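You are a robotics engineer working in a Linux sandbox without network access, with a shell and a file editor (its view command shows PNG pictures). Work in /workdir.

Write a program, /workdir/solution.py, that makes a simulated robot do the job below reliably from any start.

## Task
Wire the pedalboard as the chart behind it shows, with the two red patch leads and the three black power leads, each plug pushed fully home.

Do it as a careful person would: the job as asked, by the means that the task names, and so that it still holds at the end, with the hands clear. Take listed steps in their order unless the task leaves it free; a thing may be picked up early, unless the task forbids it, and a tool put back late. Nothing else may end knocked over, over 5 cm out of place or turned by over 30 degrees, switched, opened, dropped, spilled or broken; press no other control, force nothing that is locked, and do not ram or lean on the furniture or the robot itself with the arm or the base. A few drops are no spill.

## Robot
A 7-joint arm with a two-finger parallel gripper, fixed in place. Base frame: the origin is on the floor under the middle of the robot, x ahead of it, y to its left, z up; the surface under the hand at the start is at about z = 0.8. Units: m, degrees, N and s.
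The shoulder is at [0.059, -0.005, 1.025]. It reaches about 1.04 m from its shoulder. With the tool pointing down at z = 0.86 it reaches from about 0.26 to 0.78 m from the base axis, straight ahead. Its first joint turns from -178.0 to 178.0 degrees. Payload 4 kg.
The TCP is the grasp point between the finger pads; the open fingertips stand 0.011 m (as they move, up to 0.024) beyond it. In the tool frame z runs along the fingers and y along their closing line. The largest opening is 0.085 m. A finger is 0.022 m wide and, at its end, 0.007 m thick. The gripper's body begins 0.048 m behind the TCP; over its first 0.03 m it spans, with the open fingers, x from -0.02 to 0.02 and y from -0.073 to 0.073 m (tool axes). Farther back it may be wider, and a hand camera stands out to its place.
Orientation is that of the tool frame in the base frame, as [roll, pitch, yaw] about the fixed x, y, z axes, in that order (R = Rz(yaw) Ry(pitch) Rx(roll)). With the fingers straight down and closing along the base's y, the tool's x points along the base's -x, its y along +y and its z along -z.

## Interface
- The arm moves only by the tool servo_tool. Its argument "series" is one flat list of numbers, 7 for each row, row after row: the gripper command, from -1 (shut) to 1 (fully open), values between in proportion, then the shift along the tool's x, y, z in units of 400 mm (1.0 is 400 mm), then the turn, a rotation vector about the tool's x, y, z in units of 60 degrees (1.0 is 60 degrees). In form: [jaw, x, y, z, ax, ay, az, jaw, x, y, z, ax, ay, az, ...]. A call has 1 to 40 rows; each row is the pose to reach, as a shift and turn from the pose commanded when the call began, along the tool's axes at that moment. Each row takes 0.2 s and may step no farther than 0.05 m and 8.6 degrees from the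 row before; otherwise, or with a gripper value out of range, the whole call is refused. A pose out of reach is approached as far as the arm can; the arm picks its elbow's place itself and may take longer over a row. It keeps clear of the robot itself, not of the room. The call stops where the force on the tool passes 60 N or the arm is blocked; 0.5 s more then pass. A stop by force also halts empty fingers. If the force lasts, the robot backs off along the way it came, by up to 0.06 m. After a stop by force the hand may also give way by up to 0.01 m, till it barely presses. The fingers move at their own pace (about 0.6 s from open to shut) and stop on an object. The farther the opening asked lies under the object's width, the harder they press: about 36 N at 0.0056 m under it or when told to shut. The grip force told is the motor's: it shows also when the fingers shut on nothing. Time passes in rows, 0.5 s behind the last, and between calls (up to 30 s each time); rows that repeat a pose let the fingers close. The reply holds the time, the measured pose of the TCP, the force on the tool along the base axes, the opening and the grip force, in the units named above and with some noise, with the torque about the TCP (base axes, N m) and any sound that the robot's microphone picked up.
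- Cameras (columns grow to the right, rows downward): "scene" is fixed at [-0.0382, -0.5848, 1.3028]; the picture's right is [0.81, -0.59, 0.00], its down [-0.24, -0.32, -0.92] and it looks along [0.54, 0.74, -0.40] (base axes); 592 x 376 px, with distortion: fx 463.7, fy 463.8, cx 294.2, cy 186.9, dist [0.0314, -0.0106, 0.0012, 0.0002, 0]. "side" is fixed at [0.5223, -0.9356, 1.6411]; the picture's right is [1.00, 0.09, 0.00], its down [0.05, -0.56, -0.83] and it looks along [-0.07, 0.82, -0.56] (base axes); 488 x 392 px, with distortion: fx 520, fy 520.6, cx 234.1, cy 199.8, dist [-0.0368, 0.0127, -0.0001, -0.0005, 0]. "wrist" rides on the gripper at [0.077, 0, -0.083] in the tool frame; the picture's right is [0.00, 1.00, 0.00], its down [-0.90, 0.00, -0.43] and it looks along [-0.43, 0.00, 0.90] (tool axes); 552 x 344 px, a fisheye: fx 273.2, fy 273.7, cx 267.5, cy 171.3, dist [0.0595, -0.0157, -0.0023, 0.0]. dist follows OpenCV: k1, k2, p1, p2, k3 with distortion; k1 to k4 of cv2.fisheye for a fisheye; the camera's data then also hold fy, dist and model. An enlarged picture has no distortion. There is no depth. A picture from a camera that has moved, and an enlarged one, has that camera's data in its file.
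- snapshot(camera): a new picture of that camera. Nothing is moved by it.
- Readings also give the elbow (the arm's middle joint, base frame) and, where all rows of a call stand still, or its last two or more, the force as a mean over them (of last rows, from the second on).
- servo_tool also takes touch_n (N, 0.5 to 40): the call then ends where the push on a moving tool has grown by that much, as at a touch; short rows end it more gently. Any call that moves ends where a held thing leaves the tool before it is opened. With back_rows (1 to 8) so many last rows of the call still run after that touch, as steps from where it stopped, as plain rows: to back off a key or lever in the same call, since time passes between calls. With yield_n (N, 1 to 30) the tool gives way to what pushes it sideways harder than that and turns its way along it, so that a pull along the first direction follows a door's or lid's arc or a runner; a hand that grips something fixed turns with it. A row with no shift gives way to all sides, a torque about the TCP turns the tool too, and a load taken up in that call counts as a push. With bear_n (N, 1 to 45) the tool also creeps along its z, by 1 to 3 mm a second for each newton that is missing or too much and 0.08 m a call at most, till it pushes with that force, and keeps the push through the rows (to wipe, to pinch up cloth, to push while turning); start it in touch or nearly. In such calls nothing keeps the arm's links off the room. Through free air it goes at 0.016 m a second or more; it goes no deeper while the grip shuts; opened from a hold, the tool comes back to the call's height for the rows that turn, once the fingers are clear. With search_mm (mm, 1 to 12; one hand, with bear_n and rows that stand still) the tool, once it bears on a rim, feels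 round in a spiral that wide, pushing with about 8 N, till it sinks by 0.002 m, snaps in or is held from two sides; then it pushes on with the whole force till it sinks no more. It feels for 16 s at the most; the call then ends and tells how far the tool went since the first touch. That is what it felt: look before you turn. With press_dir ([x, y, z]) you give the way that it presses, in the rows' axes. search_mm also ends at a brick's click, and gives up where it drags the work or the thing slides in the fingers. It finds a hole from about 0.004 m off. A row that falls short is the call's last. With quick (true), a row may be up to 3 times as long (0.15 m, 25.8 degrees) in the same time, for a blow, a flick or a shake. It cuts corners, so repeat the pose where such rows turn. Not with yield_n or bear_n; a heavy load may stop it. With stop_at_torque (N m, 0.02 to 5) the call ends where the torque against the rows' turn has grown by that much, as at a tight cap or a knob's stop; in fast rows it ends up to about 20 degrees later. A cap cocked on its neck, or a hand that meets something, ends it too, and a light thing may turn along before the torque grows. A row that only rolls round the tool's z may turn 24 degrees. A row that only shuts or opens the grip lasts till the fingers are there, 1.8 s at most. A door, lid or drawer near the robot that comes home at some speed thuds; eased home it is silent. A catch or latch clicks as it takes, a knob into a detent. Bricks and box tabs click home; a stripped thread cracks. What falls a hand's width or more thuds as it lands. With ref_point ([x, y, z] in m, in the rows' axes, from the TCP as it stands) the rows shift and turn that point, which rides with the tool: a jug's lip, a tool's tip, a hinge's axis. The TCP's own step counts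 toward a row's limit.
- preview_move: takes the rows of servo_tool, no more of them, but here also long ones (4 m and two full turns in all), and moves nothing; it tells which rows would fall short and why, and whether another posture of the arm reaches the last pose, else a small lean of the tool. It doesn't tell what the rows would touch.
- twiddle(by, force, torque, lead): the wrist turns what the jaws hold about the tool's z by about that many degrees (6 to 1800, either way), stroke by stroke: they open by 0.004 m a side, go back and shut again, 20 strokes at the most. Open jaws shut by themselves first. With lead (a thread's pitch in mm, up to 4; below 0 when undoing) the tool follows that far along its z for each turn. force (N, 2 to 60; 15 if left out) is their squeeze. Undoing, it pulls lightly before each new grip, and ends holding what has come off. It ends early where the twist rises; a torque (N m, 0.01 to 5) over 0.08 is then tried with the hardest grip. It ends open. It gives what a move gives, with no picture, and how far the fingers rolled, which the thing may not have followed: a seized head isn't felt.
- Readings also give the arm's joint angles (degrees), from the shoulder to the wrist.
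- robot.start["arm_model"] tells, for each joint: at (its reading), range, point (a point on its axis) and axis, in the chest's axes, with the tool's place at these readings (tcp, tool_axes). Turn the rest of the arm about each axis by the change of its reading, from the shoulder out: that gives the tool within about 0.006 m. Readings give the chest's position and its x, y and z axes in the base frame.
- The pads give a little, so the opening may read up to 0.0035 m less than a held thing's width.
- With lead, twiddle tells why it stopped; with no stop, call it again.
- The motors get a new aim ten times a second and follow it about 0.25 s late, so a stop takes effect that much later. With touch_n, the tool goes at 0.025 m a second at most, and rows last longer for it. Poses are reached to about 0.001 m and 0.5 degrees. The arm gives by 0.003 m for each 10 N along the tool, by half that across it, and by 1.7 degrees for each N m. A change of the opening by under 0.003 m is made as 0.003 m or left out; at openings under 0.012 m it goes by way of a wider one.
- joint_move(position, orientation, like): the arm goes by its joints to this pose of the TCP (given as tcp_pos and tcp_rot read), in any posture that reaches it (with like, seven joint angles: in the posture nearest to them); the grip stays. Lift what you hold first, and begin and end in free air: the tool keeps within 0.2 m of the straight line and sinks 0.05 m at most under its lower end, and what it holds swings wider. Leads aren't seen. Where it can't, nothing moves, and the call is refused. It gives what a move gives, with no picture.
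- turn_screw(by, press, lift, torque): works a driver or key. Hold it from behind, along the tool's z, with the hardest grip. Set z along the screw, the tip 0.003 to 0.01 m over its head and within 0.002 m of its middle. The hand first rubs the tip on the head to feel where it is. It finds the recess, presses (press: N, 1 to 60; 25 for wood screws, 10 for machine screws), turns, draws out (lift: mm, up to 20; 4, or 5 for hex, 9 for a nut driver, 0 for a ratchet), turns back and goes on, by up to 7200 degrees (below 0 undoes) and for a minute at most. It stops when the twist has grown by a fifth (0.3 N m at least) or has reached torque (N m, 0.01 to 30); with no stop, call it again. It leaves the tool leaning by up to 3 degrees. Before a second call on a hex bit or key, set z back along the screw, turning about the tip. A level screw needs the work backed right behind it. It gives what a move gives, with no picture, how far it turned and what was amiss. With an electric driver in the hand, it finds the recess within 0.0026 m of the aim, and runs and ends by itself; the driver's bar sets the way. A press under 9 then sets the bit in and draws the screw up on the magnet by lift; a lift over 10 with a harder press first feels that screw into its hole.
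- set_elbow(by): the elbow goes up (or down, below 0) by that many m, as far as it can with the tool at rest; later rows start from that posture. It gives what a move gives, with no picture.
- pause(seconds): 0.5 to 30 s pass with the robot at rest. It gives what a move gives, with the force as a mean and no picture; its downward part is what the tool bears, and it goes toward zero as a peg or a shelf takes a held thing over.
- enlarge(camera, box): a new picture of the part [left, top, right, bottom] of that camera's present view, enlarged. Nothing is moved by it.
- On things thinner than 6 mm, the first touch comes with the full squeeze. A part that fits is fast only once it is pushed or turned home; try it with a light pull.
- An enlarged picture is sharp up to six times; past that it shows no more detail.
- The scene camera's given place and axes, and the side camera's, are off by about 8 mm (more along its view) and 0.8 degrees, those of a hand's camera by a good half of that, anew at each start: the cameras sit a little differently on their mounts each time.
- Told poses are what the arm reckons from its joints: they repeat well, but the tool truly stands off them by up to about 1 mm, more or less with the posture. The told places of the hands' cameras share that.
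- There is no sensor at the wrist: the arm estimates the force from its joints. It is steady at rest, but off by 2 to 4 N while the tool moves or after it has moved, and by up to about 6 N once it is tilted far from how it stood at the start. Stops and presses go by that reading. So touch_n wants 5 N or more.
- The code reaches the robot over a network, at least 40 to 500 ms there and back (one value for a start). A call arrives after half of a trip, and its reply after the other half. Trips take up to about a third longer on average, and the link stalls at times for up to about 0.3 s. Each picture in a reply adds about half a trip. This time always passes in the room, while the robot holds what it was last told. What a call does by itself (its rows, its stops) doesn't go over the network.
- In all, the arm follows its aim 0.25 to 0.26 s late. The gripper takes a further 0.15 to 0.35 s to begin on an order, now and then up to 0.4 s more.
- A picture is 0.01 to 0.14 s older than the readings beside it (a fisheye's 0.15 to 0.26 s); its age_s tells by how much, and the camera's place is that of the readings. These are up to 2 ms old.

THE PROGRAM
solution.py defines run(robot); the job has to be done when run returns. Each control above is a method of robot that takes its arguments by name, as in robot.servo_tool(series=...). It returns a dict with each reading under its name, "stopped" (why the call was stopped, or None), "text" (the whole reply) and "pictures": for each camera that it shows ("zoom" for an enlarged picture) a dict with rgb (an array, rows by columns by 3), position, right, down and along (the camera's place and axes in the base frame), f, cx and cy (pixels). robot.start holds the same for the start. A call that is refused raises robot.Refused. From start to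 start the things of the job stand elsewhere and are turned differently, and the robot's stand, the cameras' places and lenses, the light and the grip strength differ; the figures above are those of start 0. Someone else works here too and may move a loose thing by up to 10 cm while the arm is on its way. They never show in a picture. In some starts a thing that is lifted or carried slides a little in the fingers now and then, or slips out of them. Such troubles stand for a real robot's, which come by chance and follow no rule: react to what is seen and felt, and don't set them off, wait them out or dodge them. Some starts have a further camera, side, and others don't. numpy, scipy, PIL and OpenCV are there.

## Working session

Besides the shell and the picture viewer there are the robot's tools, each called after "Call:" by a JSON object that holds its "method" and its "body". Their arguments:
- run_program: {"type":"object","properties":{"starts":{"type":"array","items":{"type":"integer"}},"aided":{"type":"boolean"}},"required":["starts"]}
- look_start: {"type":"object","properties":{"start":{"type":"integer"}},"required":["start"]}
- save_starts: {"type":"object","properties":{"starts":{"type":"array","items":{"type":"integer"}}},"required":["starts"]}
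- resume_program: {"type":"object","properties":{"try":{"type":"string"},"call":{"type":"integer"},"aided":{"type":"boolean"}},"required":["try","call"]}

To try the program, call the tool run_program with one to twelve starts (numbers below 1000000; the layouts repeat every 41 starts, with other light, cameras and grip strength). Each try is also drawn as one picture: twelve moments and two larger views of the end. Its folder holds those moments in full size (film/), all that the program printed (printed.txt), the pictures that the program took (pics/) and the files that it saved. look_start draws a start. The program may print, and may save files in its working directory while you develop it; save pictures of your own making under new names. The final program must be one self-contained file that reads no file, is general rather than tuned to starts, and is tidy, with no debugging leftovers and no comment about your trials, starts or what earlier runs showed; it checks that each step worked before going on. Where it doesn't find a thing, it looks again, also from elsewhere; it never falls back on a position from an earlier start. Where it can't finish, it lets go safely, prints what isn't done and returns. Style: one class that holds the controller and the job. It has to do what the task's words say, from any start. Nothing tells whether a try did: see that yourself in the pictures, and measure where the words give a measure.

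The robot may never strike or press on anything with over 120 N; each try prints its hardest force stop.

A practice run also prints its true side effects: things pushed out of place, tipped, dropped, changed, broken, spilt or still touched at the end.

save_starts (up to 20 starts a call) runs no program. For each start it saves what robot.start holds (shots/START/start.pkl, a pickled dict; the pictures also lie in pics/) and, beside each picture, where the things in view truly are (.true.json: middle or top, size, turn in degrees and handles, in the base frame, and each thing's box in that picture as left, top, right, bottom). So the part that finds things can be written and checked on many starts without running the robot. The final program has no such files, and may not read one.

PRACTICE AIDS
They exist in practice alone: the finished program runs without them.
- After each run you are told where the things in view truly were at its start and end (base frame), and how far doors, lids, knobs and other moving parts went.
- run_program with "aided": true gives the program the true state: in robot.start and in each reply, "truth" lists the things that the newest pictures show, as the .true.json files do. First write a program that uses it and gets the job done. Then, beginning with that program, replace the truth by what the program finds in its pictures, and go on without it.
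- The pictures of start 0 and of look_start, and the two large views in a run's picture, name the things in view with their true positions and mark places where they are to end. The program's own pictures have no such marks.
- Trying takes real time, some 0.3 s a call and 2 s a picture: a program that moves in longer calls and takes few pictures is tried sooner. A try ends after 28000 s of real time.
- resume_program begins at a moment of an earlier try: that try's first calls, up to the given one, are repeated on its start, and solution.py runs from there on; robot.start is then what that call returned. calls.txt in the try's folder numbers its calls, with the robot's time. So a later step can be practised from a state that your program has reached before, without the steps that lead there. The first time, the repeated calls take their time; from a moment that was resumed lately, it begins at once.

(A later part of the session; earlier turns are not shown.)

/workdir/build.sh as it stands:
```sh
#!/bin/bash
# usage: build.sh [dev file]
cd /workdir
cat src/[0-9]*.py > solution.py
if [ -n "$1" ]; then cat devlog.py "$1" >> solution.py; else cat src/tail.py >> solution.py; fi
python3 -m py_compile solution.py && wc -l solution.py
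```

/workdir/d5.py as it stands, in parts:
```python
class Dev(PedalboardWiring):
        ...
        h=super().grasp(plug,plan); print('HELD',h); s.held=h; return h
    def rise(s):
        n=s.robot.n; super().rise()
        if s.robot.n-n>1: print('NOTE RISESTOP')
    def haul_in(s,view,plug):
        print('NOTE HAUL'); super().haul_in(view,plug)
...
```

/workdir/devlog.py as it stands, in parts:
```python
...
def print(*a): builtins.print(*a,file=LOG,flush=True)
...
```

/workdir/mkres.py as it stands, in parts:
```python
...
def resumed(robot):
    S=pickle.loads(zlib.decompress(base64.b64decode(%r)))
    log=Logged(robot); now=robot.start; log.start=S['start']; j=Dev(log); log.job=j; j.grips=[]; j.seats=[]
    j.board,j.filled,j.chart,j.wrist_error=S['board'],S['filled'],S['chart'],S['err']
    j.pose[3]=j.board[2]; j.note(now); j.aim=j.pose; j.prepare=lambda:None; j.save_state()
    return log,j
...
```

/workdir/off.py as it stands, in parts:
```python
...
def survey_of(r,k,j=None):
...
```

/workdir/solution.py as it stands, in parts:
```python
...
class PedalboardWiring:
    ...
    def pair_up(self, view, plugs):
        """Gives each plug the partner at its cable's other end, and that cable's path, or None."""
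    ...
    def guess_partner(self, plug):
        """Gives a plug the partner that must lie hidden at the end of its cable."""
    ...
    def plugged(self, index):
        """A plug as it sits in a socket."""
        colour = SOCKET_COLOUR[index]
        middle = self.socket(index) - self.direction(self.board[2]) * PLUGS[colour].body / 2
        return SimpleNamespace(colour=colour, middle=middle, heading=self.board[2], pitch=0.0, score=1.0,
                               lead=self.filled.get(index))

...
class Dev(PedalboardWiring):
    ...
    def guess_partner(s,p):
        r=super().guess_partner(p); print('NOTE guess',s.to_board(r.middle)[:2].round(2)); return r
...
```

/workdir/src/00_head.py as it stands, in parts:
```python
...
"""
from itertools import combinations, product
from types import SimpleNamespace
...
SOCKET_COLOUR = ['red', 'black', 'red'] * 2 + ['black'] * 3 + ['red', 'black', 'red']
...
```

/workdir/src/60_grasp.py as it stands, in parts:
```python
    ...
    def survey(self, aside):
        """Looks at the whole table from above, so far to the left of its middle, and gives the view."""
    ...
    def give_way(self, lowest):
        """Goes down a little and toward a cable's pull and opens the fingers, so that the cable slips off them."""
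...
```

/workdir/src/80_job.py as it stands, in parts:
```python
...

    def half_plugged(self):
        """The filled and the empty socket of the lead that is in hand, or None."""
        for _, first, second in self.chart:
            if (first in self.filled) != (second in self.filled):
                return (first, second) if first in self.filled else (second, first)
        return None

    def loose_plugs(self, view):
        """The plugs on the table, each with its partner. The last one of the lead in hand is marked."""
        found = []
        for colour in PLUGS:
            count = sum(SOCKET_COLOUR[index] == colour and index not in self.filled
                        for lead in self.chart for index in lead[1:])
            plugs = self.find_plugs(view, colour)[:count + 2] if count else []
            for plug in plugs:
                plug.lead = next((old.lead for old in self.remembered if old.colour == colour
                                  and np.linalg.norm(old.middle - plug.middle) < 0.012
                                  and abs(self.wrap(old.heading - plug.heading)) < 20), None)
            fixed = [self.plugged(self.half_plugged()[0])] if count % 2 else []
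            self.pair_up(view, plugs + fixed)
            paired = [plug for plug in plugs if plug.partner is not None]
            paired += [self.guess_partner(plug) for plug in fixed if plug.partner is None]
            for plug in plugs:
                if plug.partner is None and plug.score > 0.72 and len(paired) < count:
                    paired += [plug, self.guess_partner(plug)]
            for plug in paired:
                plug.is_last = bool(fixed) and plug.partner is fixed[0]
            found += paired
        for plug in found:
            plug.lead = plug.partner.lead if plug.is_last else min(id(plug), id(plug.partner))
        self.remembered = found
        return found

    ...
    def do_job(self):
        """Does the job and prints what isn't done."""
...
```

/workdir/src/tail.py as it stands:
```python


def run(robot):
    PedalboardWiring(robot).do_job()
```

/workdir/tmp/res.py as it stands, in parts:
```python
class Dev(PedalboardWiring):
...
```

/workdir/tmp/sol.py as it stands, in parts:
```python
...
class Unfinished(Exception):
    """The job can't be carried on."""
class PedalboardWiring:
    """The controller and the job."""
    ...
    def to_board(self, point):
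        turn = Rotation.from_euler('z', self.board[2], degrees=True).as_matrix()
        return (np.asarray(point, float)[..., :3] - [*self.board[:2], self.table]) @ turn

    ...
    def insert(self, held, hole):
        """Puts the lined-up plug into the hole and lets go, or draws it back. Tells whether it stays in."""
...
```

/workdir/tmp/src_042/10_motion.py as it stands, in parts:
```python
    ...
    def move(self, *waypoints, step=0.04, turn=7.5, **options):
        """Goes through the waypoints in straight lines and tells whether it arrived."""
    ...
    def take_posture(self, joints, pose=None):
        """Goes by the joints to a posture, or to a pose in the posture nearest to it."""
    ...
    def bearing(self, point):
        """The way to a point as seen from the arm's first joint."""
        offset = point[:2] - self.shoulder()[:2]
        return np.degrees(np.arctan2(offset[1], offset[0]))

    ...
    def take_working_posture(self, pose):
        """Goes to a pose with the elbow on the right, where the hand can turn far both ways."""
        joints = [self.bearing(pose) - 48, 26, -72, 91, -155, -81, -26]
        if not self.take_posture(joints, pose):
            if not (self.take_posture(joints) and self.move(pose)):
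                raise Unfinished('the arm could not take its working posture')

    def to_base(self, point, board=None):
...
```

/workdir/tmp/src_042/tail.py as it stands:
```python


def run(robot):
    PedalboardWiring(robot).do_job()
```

```bash
cd /workdir; python3 - <<'E'
p='src/10_motion.py'; s=open(p).read()
old='''        if not self.take_posture(joints, pose):
            if not (self.take_posture(joints) and self.move(pose)):
                raise Unfinished('the arm could not take its working posture')
'''
new='''        if self.take_posture(joints, pose) or self.take_posture(joints) and self.move(pose):
            return
        # The arm picks its own way in straight moves, and may have turned the wrist back.
        self.turn_wrist_over(self.bearing(pose))
        if not (self.take_posture(joints, pose) or self.move(pose)):
            raise Unfinished('the arm could not take its working posture')
'''
assert old in s; open(p,'w').write(s.replace(old,new))
p='d5.py'; s=open(p).read()
old='''        n=s.robot.n; super().rise()
        if s.robot.n-n>1: print('NOTE RISESTOP')
'''
s=s.replace('    def rise(s):\n'+old,'''    def give_way(s,*a):
        print('NOTE GIVEWAY'); super().give_way(*a)
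    def turn_wrist_over(s,*a):
        if s.chart: print('NOTE TURNOVER')
        super().turn_wrist_over(*a)
''')
open(p,'w').write(s)
E
grep -n "GIVEWAY" d5.py; cat tmp/x3.py 2>/dev/null | head; python3 mkres.py 051_240 15; sed -n '470,478p' runs/051_start240/calls.txt | cut -c1-150
python3 - <<'E'
# how often did the wrist end up on the other branch at a survey?
import glob,re
for f in sorted(glob.glob('/workdir/runs/0[345]*/log.txt')):
    L=open(f).read().split('\n'); prev=None; seen=False
    for l in L:
        if l.startswith('PLUGS'): seen=True
        m=re.search(r'q=\[([^\]]*)\]',l)
        if not m: continue
        q=list(map(int,m[1].split()))
        if seen and ' joint' in l and prev and max(abs(a-b) for a,b in zip(q,prev))>90: print(f.split('/')[3],prev,q)
        prev=q
E
```

```text
20:        print('NOTE GIVEWAY'); super().give_way(*a)
_lp=Dev.loose_plugs
def lp(s,view):
    P=_lp(s,view)
    if s.k>NSTEP: raise SystemExit
    return P
Dev.loose_plugs=lp
NSTEP=2
1936 solution.py
call 440
470 1062.6 s servo_tool
471 1064.1 s servo_tool
472 1065.6 s servo_tool
473 1067.0 s servo_tool
474 1075.0 s servo_tool
475 1077.5 s servo_tool
476 1078.6 s servo_tool
```

```bash
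cd /workdir; cat > tmp/x4.py <<'E'
def run(robot):
    log,j=resumed(robot); j.filled[1]=j.filled[6]; j.do_job(); print('DONE',len(j.filled),log.n)
E
python3 mkres.py 051_240 15 tmp/x4.py
```

```text
1938 solution.py
call 440
```

Call:
{"method": "resume_program", "body": {"try": "051_start240", "call": 475}}

```text
start 240: the program ran to its end; ended at 1277 s after 83 calls; force stops 0; side effects: none; picture: runs/052_start240/film.png
truly, at the start (base frame, m): red patch lead middle [0.412, 0.199, 0.803]; patch plug middle [0.455, 0.088, 0.807], turned 131.0 degrees; patch plug middle [0.495, 0.114, 0.807], turned -159.0 degrees; red patch lead middle [0.416, -0.134, 0.804]; patch plug middle [0.442, -0.017, 0.807], turned -23.0 degrees; patch plug middle [0.486, -0.037, 0.807], turned -22.0 degrees; black power lead middle [0.41, 0.395, 0.802]; power plug middle [0.379, 0.287, 0.805], turned 25.0 degrees; power plug middle [0.426, 0.284, 0.805], turned 166.0 degrees; black power lead middle [0.384, -0.019, 0.802]; power plug middle [0.341, 0.078, 0.805], turned -166.0 degrees; power plug middle [0.386, 0.095, 0.805], turned 43.0 degrees; black power lead middle [0.409, -0.25, 0.804]; power plug middle [0.364, -0.146, 0.807], turned -20.0 degrees; power plug middle [0.414, -0.14, 0.807], turned -84.0 degrees; pedalboard middle [0.606, 0.093, 0.845], turned -91.0 degrees
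truly, at the end (base frame, m): red patch lead middle [0.429, 0.233, 0.826]; patch plug middle [0.543, 0.2, 0.849], turned -93.0 degrees; patch plug middle [0.544, 0.263, 0.849], turned 96.0 degrees; red patch lead middle [0.439, 0.032, 0.831]; patch plug middle [0.542, 0.138, 0.849], turned -88.0 degrees; patch plug middle [0.538, -0.075, 0.849], turned 86.0 degrees; black power lead middle [0.443, 0.183, 0.833]; power plug middle [0.533, 0.067, 0.849], turned -124.0 degrees; power plug middle [0.537, 0.294, 0.849], turned 92.0 degrees; black power lead middle [0.456, 0.081, 0.823]; power plug middle [0.535, 0.169, 0.849], turned 91.0 degrees; power plug middle [0.532, 0.032, 0.849], turned 111.0 degrees; black power lead middle [0.447, -0.058, 0.828]; power plug middle [0.53, -0.106, 0.849], turned -91.0 degrees; power plug middle [0.532, -0.004, 0.849], turned 96.0 degrees; pedalboard middle [0.606, 0.093, 0.845], turned -91.0 degrees
```

```bash
cd /workdir; head -n 16 runs/052_start240/log.txt | cut -c1-200; ./build.sh d5.py
```

```text
  #1 t1079.1 servo5  b=[-0.1199 -0.      0.3103] rot=[180.0, 4.5, 179.2] F=[1.6, 1.3, -2.1] op=0.0851 q=[  74   43  117   91  -42  104 -144]  {'mean force': [1.45, 1.34, -2.08]}
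  #2 t1094.3 joint0  b=[-0.1195 -0.0003  0.3099] rot=[-179.8, 4.1, 179.0] F=[0.3, 0.8, -0.1] op=0.0851 q=[ -38   16  -70   87 -163  -84  -34]  
  #3 snapshot {'camera': 'wrist'} ['stopped', 'text', 'taken', 'pictures'] None
COL [-0.3  6.4 -2.7]
  #4 enlarge {'camera': 'wrist', 'box': [0, 54, 178, 74]} ['stopped', 'text', '1.74 times; it has an f, cx and cy of its own', 'pictures'] None
  #5 enlarge {'camera': 'wrist', 'box': [351, 53, 546, 73]} ['stopped', 'text', '1.53 times; it has an f, cx and cy of its own', 'pictures'] None
  #6 enlarge {'camera': 'wrist', 'box': [136, 39, 391, 59]} ['stopped', 'text', '1.89 times; it has an f, cx and cy of its own', 'pictures'] None
PLUGS 1 [('b', [-0.118, 0.212], 55, 0.88, False), ('b', [-0.024, 0.1], -15, 0.88, False)]
STEP 1 black [-0.118  0.212] 55 -> 8 None
  #7 t1099.1 servo12  b=[-0.1192  0.2129  0.2006] rot=[179.8, 0.2, -125.8] F=[0.7, 0.6, -0.3] op=0.0213 q=[   4   42  -68   81 -142  -83  -17]  {'mean force': [0.63, 0.68, -0.36]}
  #8 t1101.1 servo7  b=[-0.0658  0.2184  0.1306] rot=[179.8, 0.1, -125.9] F=[0.6, 0.0, -0.6] op=0.0213 q=[   6   50  -63   78 -136  -78  -15]  {'mean force': [0.75, 0.07, -0.74]}
  #9 enlarge {'camera': 'wrist', 'box': [233, 86, 392, 106]} ['stopped', 'text', '3.21 times; it has an f, cx and cy of its own', 'pictures'] None
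  #10 t1103.0 servo6  b=[-0.1311  0.2639  0.1299] rot=[179.8, 0.1, -125.9] F=[0.2, -0.9, -2.1] op=0.0213 q=[  12   48  -64   82 -137  -76  -25]  {'mean force': [0.07, -0.78, -2.11]}
  #11 enlarge {'camera': 'wrist', 'box': [124, 87, 279, 107]} ['stopped', 'text', '3.21 times; it has an f, cx and cy of its own', 'pictures'] None
PLAN 0.00
GRASP err (array([ 504.4, -163. ,  805.5]), 0) pose [0. 0.] op 0.020999999999999998
1926 solution.py
```

View /workdir/runs/052_start240/film.png

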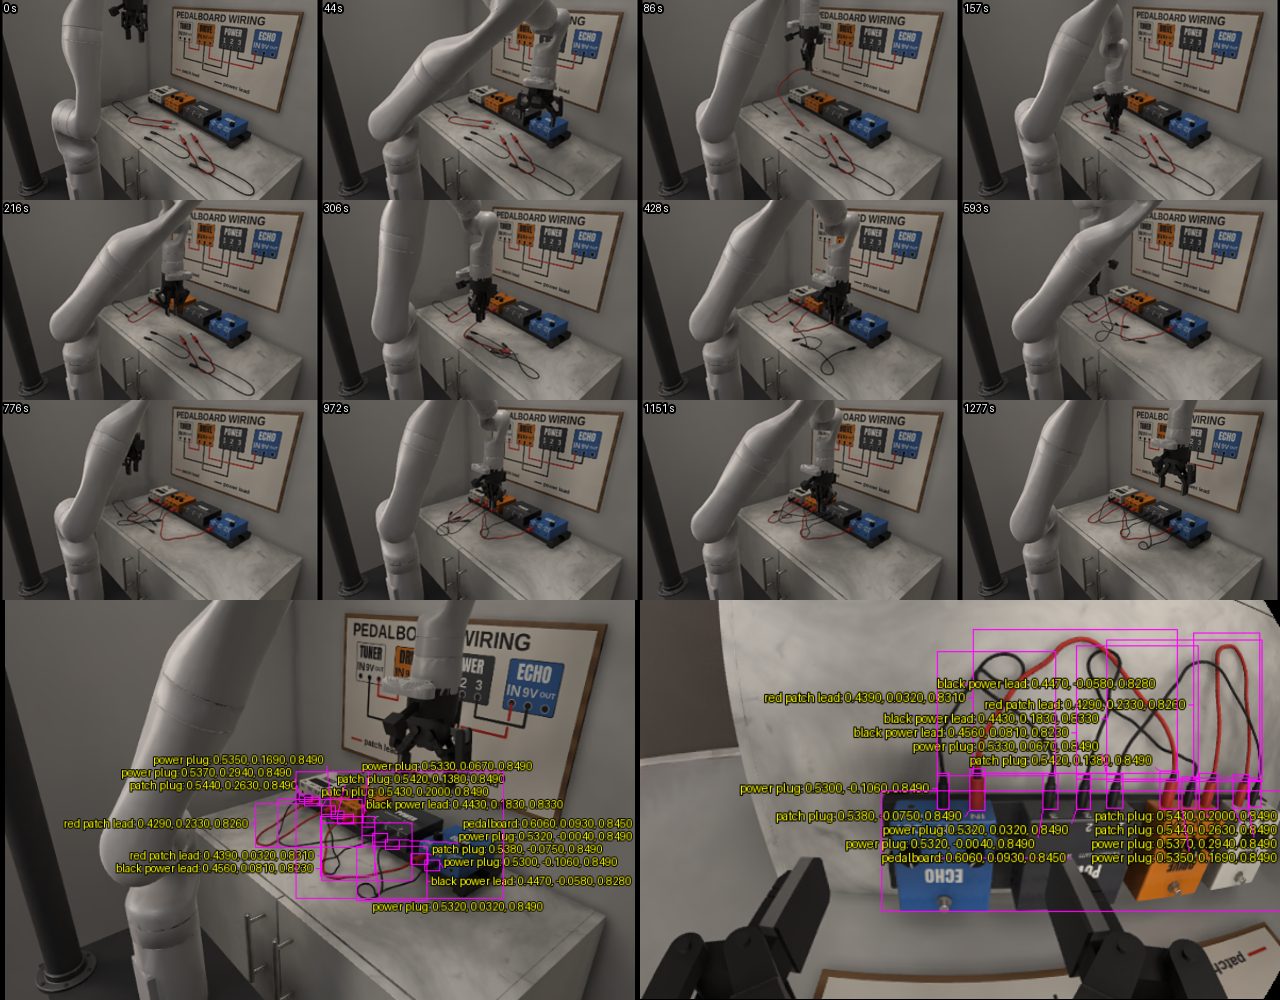

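```bash
cd /workdir; cat > tmp/x4.py <<'E'
_tp=Dev.take_posture; CNT=[0]
def tp(s,*a):
    CNT[0]+=1
    return False if CNT[0]<=2 else _tp(s,*a)
Dev.take_posture=tp
def run(robot):
    log,j=resumed(robot); j.filled[1]=j.filled[6]; j.loose_plugs(j.survey(0.0)); print('DONE',len(j.filled),log.n)
E
python3 mkres.py 051_240 15 tmp/x4.py
```

```text
1943 solution.py
call 440
```

Call:
{"method": "resume_program", "body": {"try": "051_start240", "call": 475}}

```text
start 240: the program ran to its end; ended at 1099 s after 8 calls; force stops 0; side effects: none; picture: runs/053_start240/film.png
truly, at the start (base frame, m): red patch lead middle [0.412, 0.199, 0.803]; patch plug middle [0.455, 0.088, 0.807], turned 131.0 degrees; patch plug middle [0.495, 0.114, 0.807], turned -159.0 degrees; red patch lead middle [0.416, -0.134, 0.804]; patch plug middle [0.442, -0.017, 0.807], turned -23.0 degrees; patch plug middle [0.486, -0.037, 0.807], turned -22.0 degrees; black power lead middle [0.41, 0.395, 0.802]; power plug middle [0.379, 0.287, 0.805], turned 25.0 degrees; power plug middle [0.426, 0.284, 0.805], turned 166.0 degrees; black power lead middle [0.384, -0.019, 0.802]; power plug middle [0.341, 0.078, 0.805], turned -166.0 degrees; power plug middle [0.386, 0.095, 0.805], turned 43.0 degrees; black power lead middle [0.409, -0.25, 0.804]; power plug middle [0.364, -0.146, 0.807], turned -20.0 degrees; power plug middle [0.414, -0.14, 0.807], turned -84.0 degrees; pedalboard middle [0.606, 0.093, 0.845], turned -91.0 degrees
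truly, at the end (base frame, m): red patch lead middle [0.429, 0.233, 0.826]; patch plug middle [0.543, 0.2, 0.849], turned -93.0 degrees; patch plug middle [0.544, 0.263, 0.849], turned 95.0 degrees; red patch lead middle [0.439, 0.032, 0.831]; patch plug middle [0.541, 0.138, 0.849], turned -88.0 degrees; patch plug middle [0.538, -0.075, 0.849], turned 86.0 degrees; black power lead middle [0.443, 0.183, 0.832]; power plug middle [0.533, 0.067, 0.849], turned -150.0 degrees; power plug middle [0.537, 0.294, 0.848], turned 98.0 degrees; black power lead middle [0.456, 0.081, 0.823]; power plug middle [0.535, 0.169, 0.849], turned 91.0 degrees; power plug middle [0.532, 0.032, 0.848], turned 112.0 degrees; black power lead middle [0.407, 0.209, 0.809]; power plug middle [0.522, 0.195, 0.806], turned 74.0 degrees; power plug middle [0.43, 0.309, 0.806], turned 145.0 degrees; pedalboard middle [0.606, 0.093, 0.845], turned -91.0 degrees
```

```bash
cd /workdir; head -n 12 runs/053_start240/log.txt | cut -c1-170; ./build.sh d5.py
```

```text
  #1 t1079.1 servo5  b=[-0.1199 -0.      0.3103] rot=[180.0, 4.5, 179.2] F=[1.6, 1.3, -2.1] op=0.0851 q=[  74   43  117   91  -42  104 -144]  {'mean force': [1.45, 1.34, 
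NOTE TURNOVER
  #2 t1085.9 joint0  b=[-0.0864  0.0112  0.3368] rot=[-143.3, 39.9, -115.7] F=[1.4, -1.0, -0.8] op=0.0851 q=[  15  -18    0  126   -1   20 -144]  
  #3 t1094.7 joint0  b=[-0.0564 -0.0044  0.4124] rot=[-175.0, 62.3, -164.2] F=[1.1, 0.5, -0.9] op=0.0851 q=[  18  -20    2  122 -160  -17  -19]  
  #4 t1098.8 joint0  b=[-0.1203  0.0002  0.3098] rot=[-180.0, 4.0, 179.1] F=[0.7, 0.9, -0.2] op=0.0851 q=[ -39   16  -71   87 -162  -84  -34]  
  #5 snapshot {'camera': 'wrist'} ['stopped', 'text', 'taken', 'pictures'] None
COL [-0.3  5.1 -3. ]
  #6 enlarge {'camera': 'wrist', 'box': [0, 54, 177, 74]} ['stopped', 'text', '1.75 times; it has an f, cx and cy of its own', 'pictures'] None
  #7 enlarge {'camera': 'wrist', 'box': [350, 54, 545, 74]} ['stopped', 'text', '1.54 times; it has an f, cx and cy of its own', 'pictures'] None
  #8 enlarge {'camera': 'wrist', 'box': [135, 40, 390, 60]} ['stopped', 'text', '1.89 times; it has an f, cx and cy of its own', 'pictures'] None
PLUGS 1 [('b', [-0.025, 0.1], -14, 0.89, False), ('b', [-0.118, 0.211], 55, 0.88, False)]
DONE 8 8
1926 solution.py
```

```bash
cd /workdir; grep -l "SEAT [0-9]*:None" runs/0[345]*/log.txt; python3 - <<'E'
p='src/80_job.py'; s=open(p).read()
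old=s[s.index('    def half_plugged(self):'):s.index('    def loose_plugs(self, view):')]
new='''    def begun_leads(self):
        """The filled and the empty socket of each lead that is plugged in at one end only."""
        return [(first, second) for lead in self.chart for first, second in permutations(lead[1:])
                if first in self.filled and second not in self.filled]

    def half_plugged(self):
        """The filled and the empty socket of the lead that is in hand, or None."""
        return next(iter(self.begun_leads()), None)

'''
s=s.replace(old,new)
old=s[s.index("            fixed = [self.plugged(self.half_plugged()[0])]"):s.index("        self.remembered = found")]
new='''            fixed = {index: self.plugged(index) for index, _ in self.begun_leads() if SOCKET_COLOUR[index] == colour}
            self.pair_up(view, [*plugs, *fixed.values()])
            paired = [plug for plug in plugs if plug.partner is not None]
            paired += [self.guess_partner(plug) for plug in fixed.values() if plug.partner is None]
            for plug in plugs:
                if plug.partner is None and plug.score > 0.72 and len(paired) < count:
                    paired += [plug, self.guess_partner(plug)]
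            for plug in paired:
                anchor = next((index for index in fixed if fixed[index] is plug.partner), None)
                plug.is_last = anchor is not None and anchor == self.half_plugged()[0]
                plug.lead = self.filled.get(anchor, min(id(plug), id(plug.partner)))
            found += paired
'''
s=s.replace(old,new); open(p,'w').write(s)
p='src/00_head.py'; s=open(p).read()
s=s.replace('import combinations, product','import combinations, permutations, product'); open(p,'w').write(s)
E
sed -n 1,45p src/80_job.py | tail -n 34; ./build.sh; awk 'length>120{print FILENAME": "FNR": "length}' solution.py; python3 -m pyflakes solution.py 2>&1 | head; python3 - <<'E'
import ast,re
s=open('/workdir/solution.py').read(); t=ast.parse(s)
for n in t.body:
    if isinstance(n,ast.Assign):
        k=n.targets[0].id
        if len(re.findall(r'\b'+k+r'\b',s))<2: print('unused const',k)
    if isinstance(n,ast.ClassDef):
        for f in n.body:
            if isinstance(f,ast.FunctionDef) and len(re.findall(r'\b'+f.name+r'\b',s))<2 and f.name!='__init__': print('unused',f.name)
print(re.findall(r'\n\n\n\n+',s).__len__(), 'triple blanks')
E
tail -n 8 solution.py | cat -A | cut -c1-60; cat off.py | head -30
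```

```text
runs/042_start78/log.txt
runs/048_start173/log.txt
runs/048_start201/log.txt
    def loose_plugs(self, view):
        """The plugs on the table, each with its partner. The last one of the lead in hand is marked."""
        found = []
        for colour in PLUGS:
            count = sum(SOCKET_COLOUR[index] == colour and index not in self.filled
                        for lead in self.chart for index in lead[1:])
            plugs = self.find_plugs(view, colour)[:count + 2] if count else []
            for plug in plugs:
                plug.lead = next((old.lead for old in self.remembered if old.colour == colour
                                  and np.linalg.norm(old.middle - plug.middle) < 0.012
                                  and abs(self.wrap(old.heading - plug.heading)) < 20), None)
            fixed = {index: self.plugged(index) for index, _ in self.begun_leads() if SOCKET_COLOUR[index] == colour}
            self.pair_up(view, [*plugs, *fixed.values()])
            paired = [plug for plug in plugs if plug.partner is not None]
            paired += [self.guess_partner(plug) for plug in fixed.values() if plug.partner is None]
            for plug in plugs:
                if plug.partner is None and plug.score > 0.72 and len(paired) < count:
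                    paired += [plug, self.guess_partner(plug)]
            for plug in paired:
                anchor = next((index for index in fixed if fixed[index] is plug.partner), None)
                plug.is_last = anchor is not None and anchor == self.half_plugged()[0]
                plug.lead = self.filled.get(anchor, min(id(plug), id(plug.partner)))
            found += paired
        self.remembered = found
        return found

    def lies_under(self, view, plug, other):
        """Tells whether a plug's lead passes under another one's."""
        lines = [np.vstack([end.middle, end.cable, end.partner.middle]) for end in (plug, other)]
        lines = [cv2.resize(line, (3, 4 * len(line))) for line in lines]
        gaps = np.linalg.norm((lines[0][:, None] - lines[1])[..., :2], axis=2)
        for first, second in np.argwhere((gaps < 0.002) & (gaps == cv2.erode(gaps, np.ones((15, 15))))):
            if plug.colour != other.colour:
                line, at = (lines[0], first) if plug.colour == 'red' else (lines[1], second)
1772 solution.py
python3.13: No module named pyflakes
1 triple blanks
        for colour, first, second in self.chart or []:$
            if first not in self.filled or second not in sel
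                print(f'Not done: the {colour} lead from {SO
$
$
$
def run(robot):$
    PedalboardWiring(robot).do_job()$
import sys,pickle,json,glob,types,numpy as np,cv2
src=''.join(open(f).read() for f in sorted(glob.glob('/workdir/src/[0-9]*.py')))
M=types.ModuleType('sol'); exec(compile(src,'/workdir/tmp/sol.py','exec'),M.__dict__); open('/workdir/tmp/sol.py','w').write(src)
from grid import grid
np.set_printoptions(precision=4,suppress=True,linewidth=200)
def job(start,board=None,err=None):
    r=types.SimpleNamespace(start=start); j=M.PedalboardWiring(r); j.board=board
    if err is not None: j.wrist_error=err
    return j
def pic(path):
    d=json.load(open(path+'.json')); d={k:(np.array(v) if isinstance(v,list) else v) for k,v in d.items()}
    d['rgb']=cv2.imread(path+'.png')[:,:,::-1].copy(); return d
import re,os
def survey_of(r,k,j=None):
    d='/workdir/runs/'+r.replace('_','_start'); V=pickle.load(open(d+'/view%02d.pkl'%k,'rb'))
    if j is None:
        if os.path.exists(d+'/state.pkl'): S=pickle.load(open(d+'/state.pkl','rb')); st,err=S['start'],S['err']
        else: st=pickle.load(open('/workdir/shots/%s/start.pkl'%r.split('_')[1],'rb')); err=pickle.load(open(d+'/grips.pkl','rb'))[0]['wrist'][2]
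        j=job(st,V['board'],err)
    j.board,j.filled,j.chart=V['board'],V['filled'],V['chart']; ns=[]
    for l in open(d+'/log.txt'):
        m=re.match(r'\s+#(\d+) enlarge',l)
        if m: ns.append(int(m[1]))
        if l.startswith('PLUGS %d '%k): break
    fs=sorted(glob.glob(d+'/pics/*_zoom.png')); ms=[int(os.path.basename(f).split('_')[0]) for f in fs]
    fs=[f for m,f in sorted(zip(ms,fs))][len(ns)-3:len(ns)]
    pics=[j.corrected(pic(f[:-4]),j.wrist_error) for f in fs]
    return j,j.table_view(pics,j.to_base([-0.11,0,0.006]),j.board[2],(0.92,0.42),0.0008),V
def closeups(r,j=None):
    """yields (k, job, plug, views, text of the step) for each step that took two close pictures"""
```

```bash
cd /workdir; python3 - <<'E'
p='src/80_job.py'; s=open(p).read().rstrip('\n')+'\n'; open(p,'w').write(s)
open('src/tail.py','w').write('\n\ndef run(robot):\n    PedalboardWiring(robot).do_job()\n')
E
cat > tmp/t1.py <<'E'
import sys; sys.path.insert(0,'/workdir')
from off import *
L=[l for l in open('/workdir/runs/051_start242/log.txt') if l.startswith('PLUGS')]
j=None
for k in range(1,len(L)+1):
    j,v,V=survey_of('051_242',k,j); P=j.loose_plugs(v)
    a=[(p.colour[0],j.to_board(p.middle)[:2].round(2).tolist()) for p in P if p.is_last]
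    b=[(x[0],np.round(x[1],2).tolist()) for x in eval(L[k-1].split(' ',2)[2]) if x[4]]
    print(k,len(P),len(eval(L[k-1].split(' ',2)[2])),a,b)
j,v,V=survey_of('051_242',9,j); del j.filled[5]; P=j.loose_plugs(v); print(j.begun_leads(),[(p.colour[0],p.is_last,round(float(p.score),2)) for p in P])
E
python3 tmp/t1.py; ./build.sh d5.py
```

```text
1 10 10 [] []
2 9 9 [('r', [-0.13, 0.27])] [('r', [-0.12, 0.27])]
3 8 8 [] []
4 7 7 [('r', [-0.2, -0.19])] [('r', [-0.2, -0.19])]
5 7 7 [('r', [-0.18, -0.15])] [('r', [-0.18, -0.15])]
6 6 6 [] []
7 5 5 [('b', [-0.15, 0.19])] [('b', [-0.15, 0.19])]
8 4 4 [] []
9 3 3 [('b', [-0.15, -0.01])] [('b', [-0.15, -0.01])]
10 3 3 [('b', [-0.18, 0.08])] [('b', [-0.18, 0.08])]
11 2 2 [] []
12 2 2 [] []
13 1 1 [('b', [-0.17, -0.03])] [('b', [-0.17, -0.03])]
14 1 1 [('b', [-0.18, 0.08])] [('b', [-0.18, 0.08])]
[(1, 6), (9, 5)] [('r', False, 0.0), ('b', True, 0.92), ('b', False, 0.84), ('b', False, 0.76)]
1927 solution.py
```

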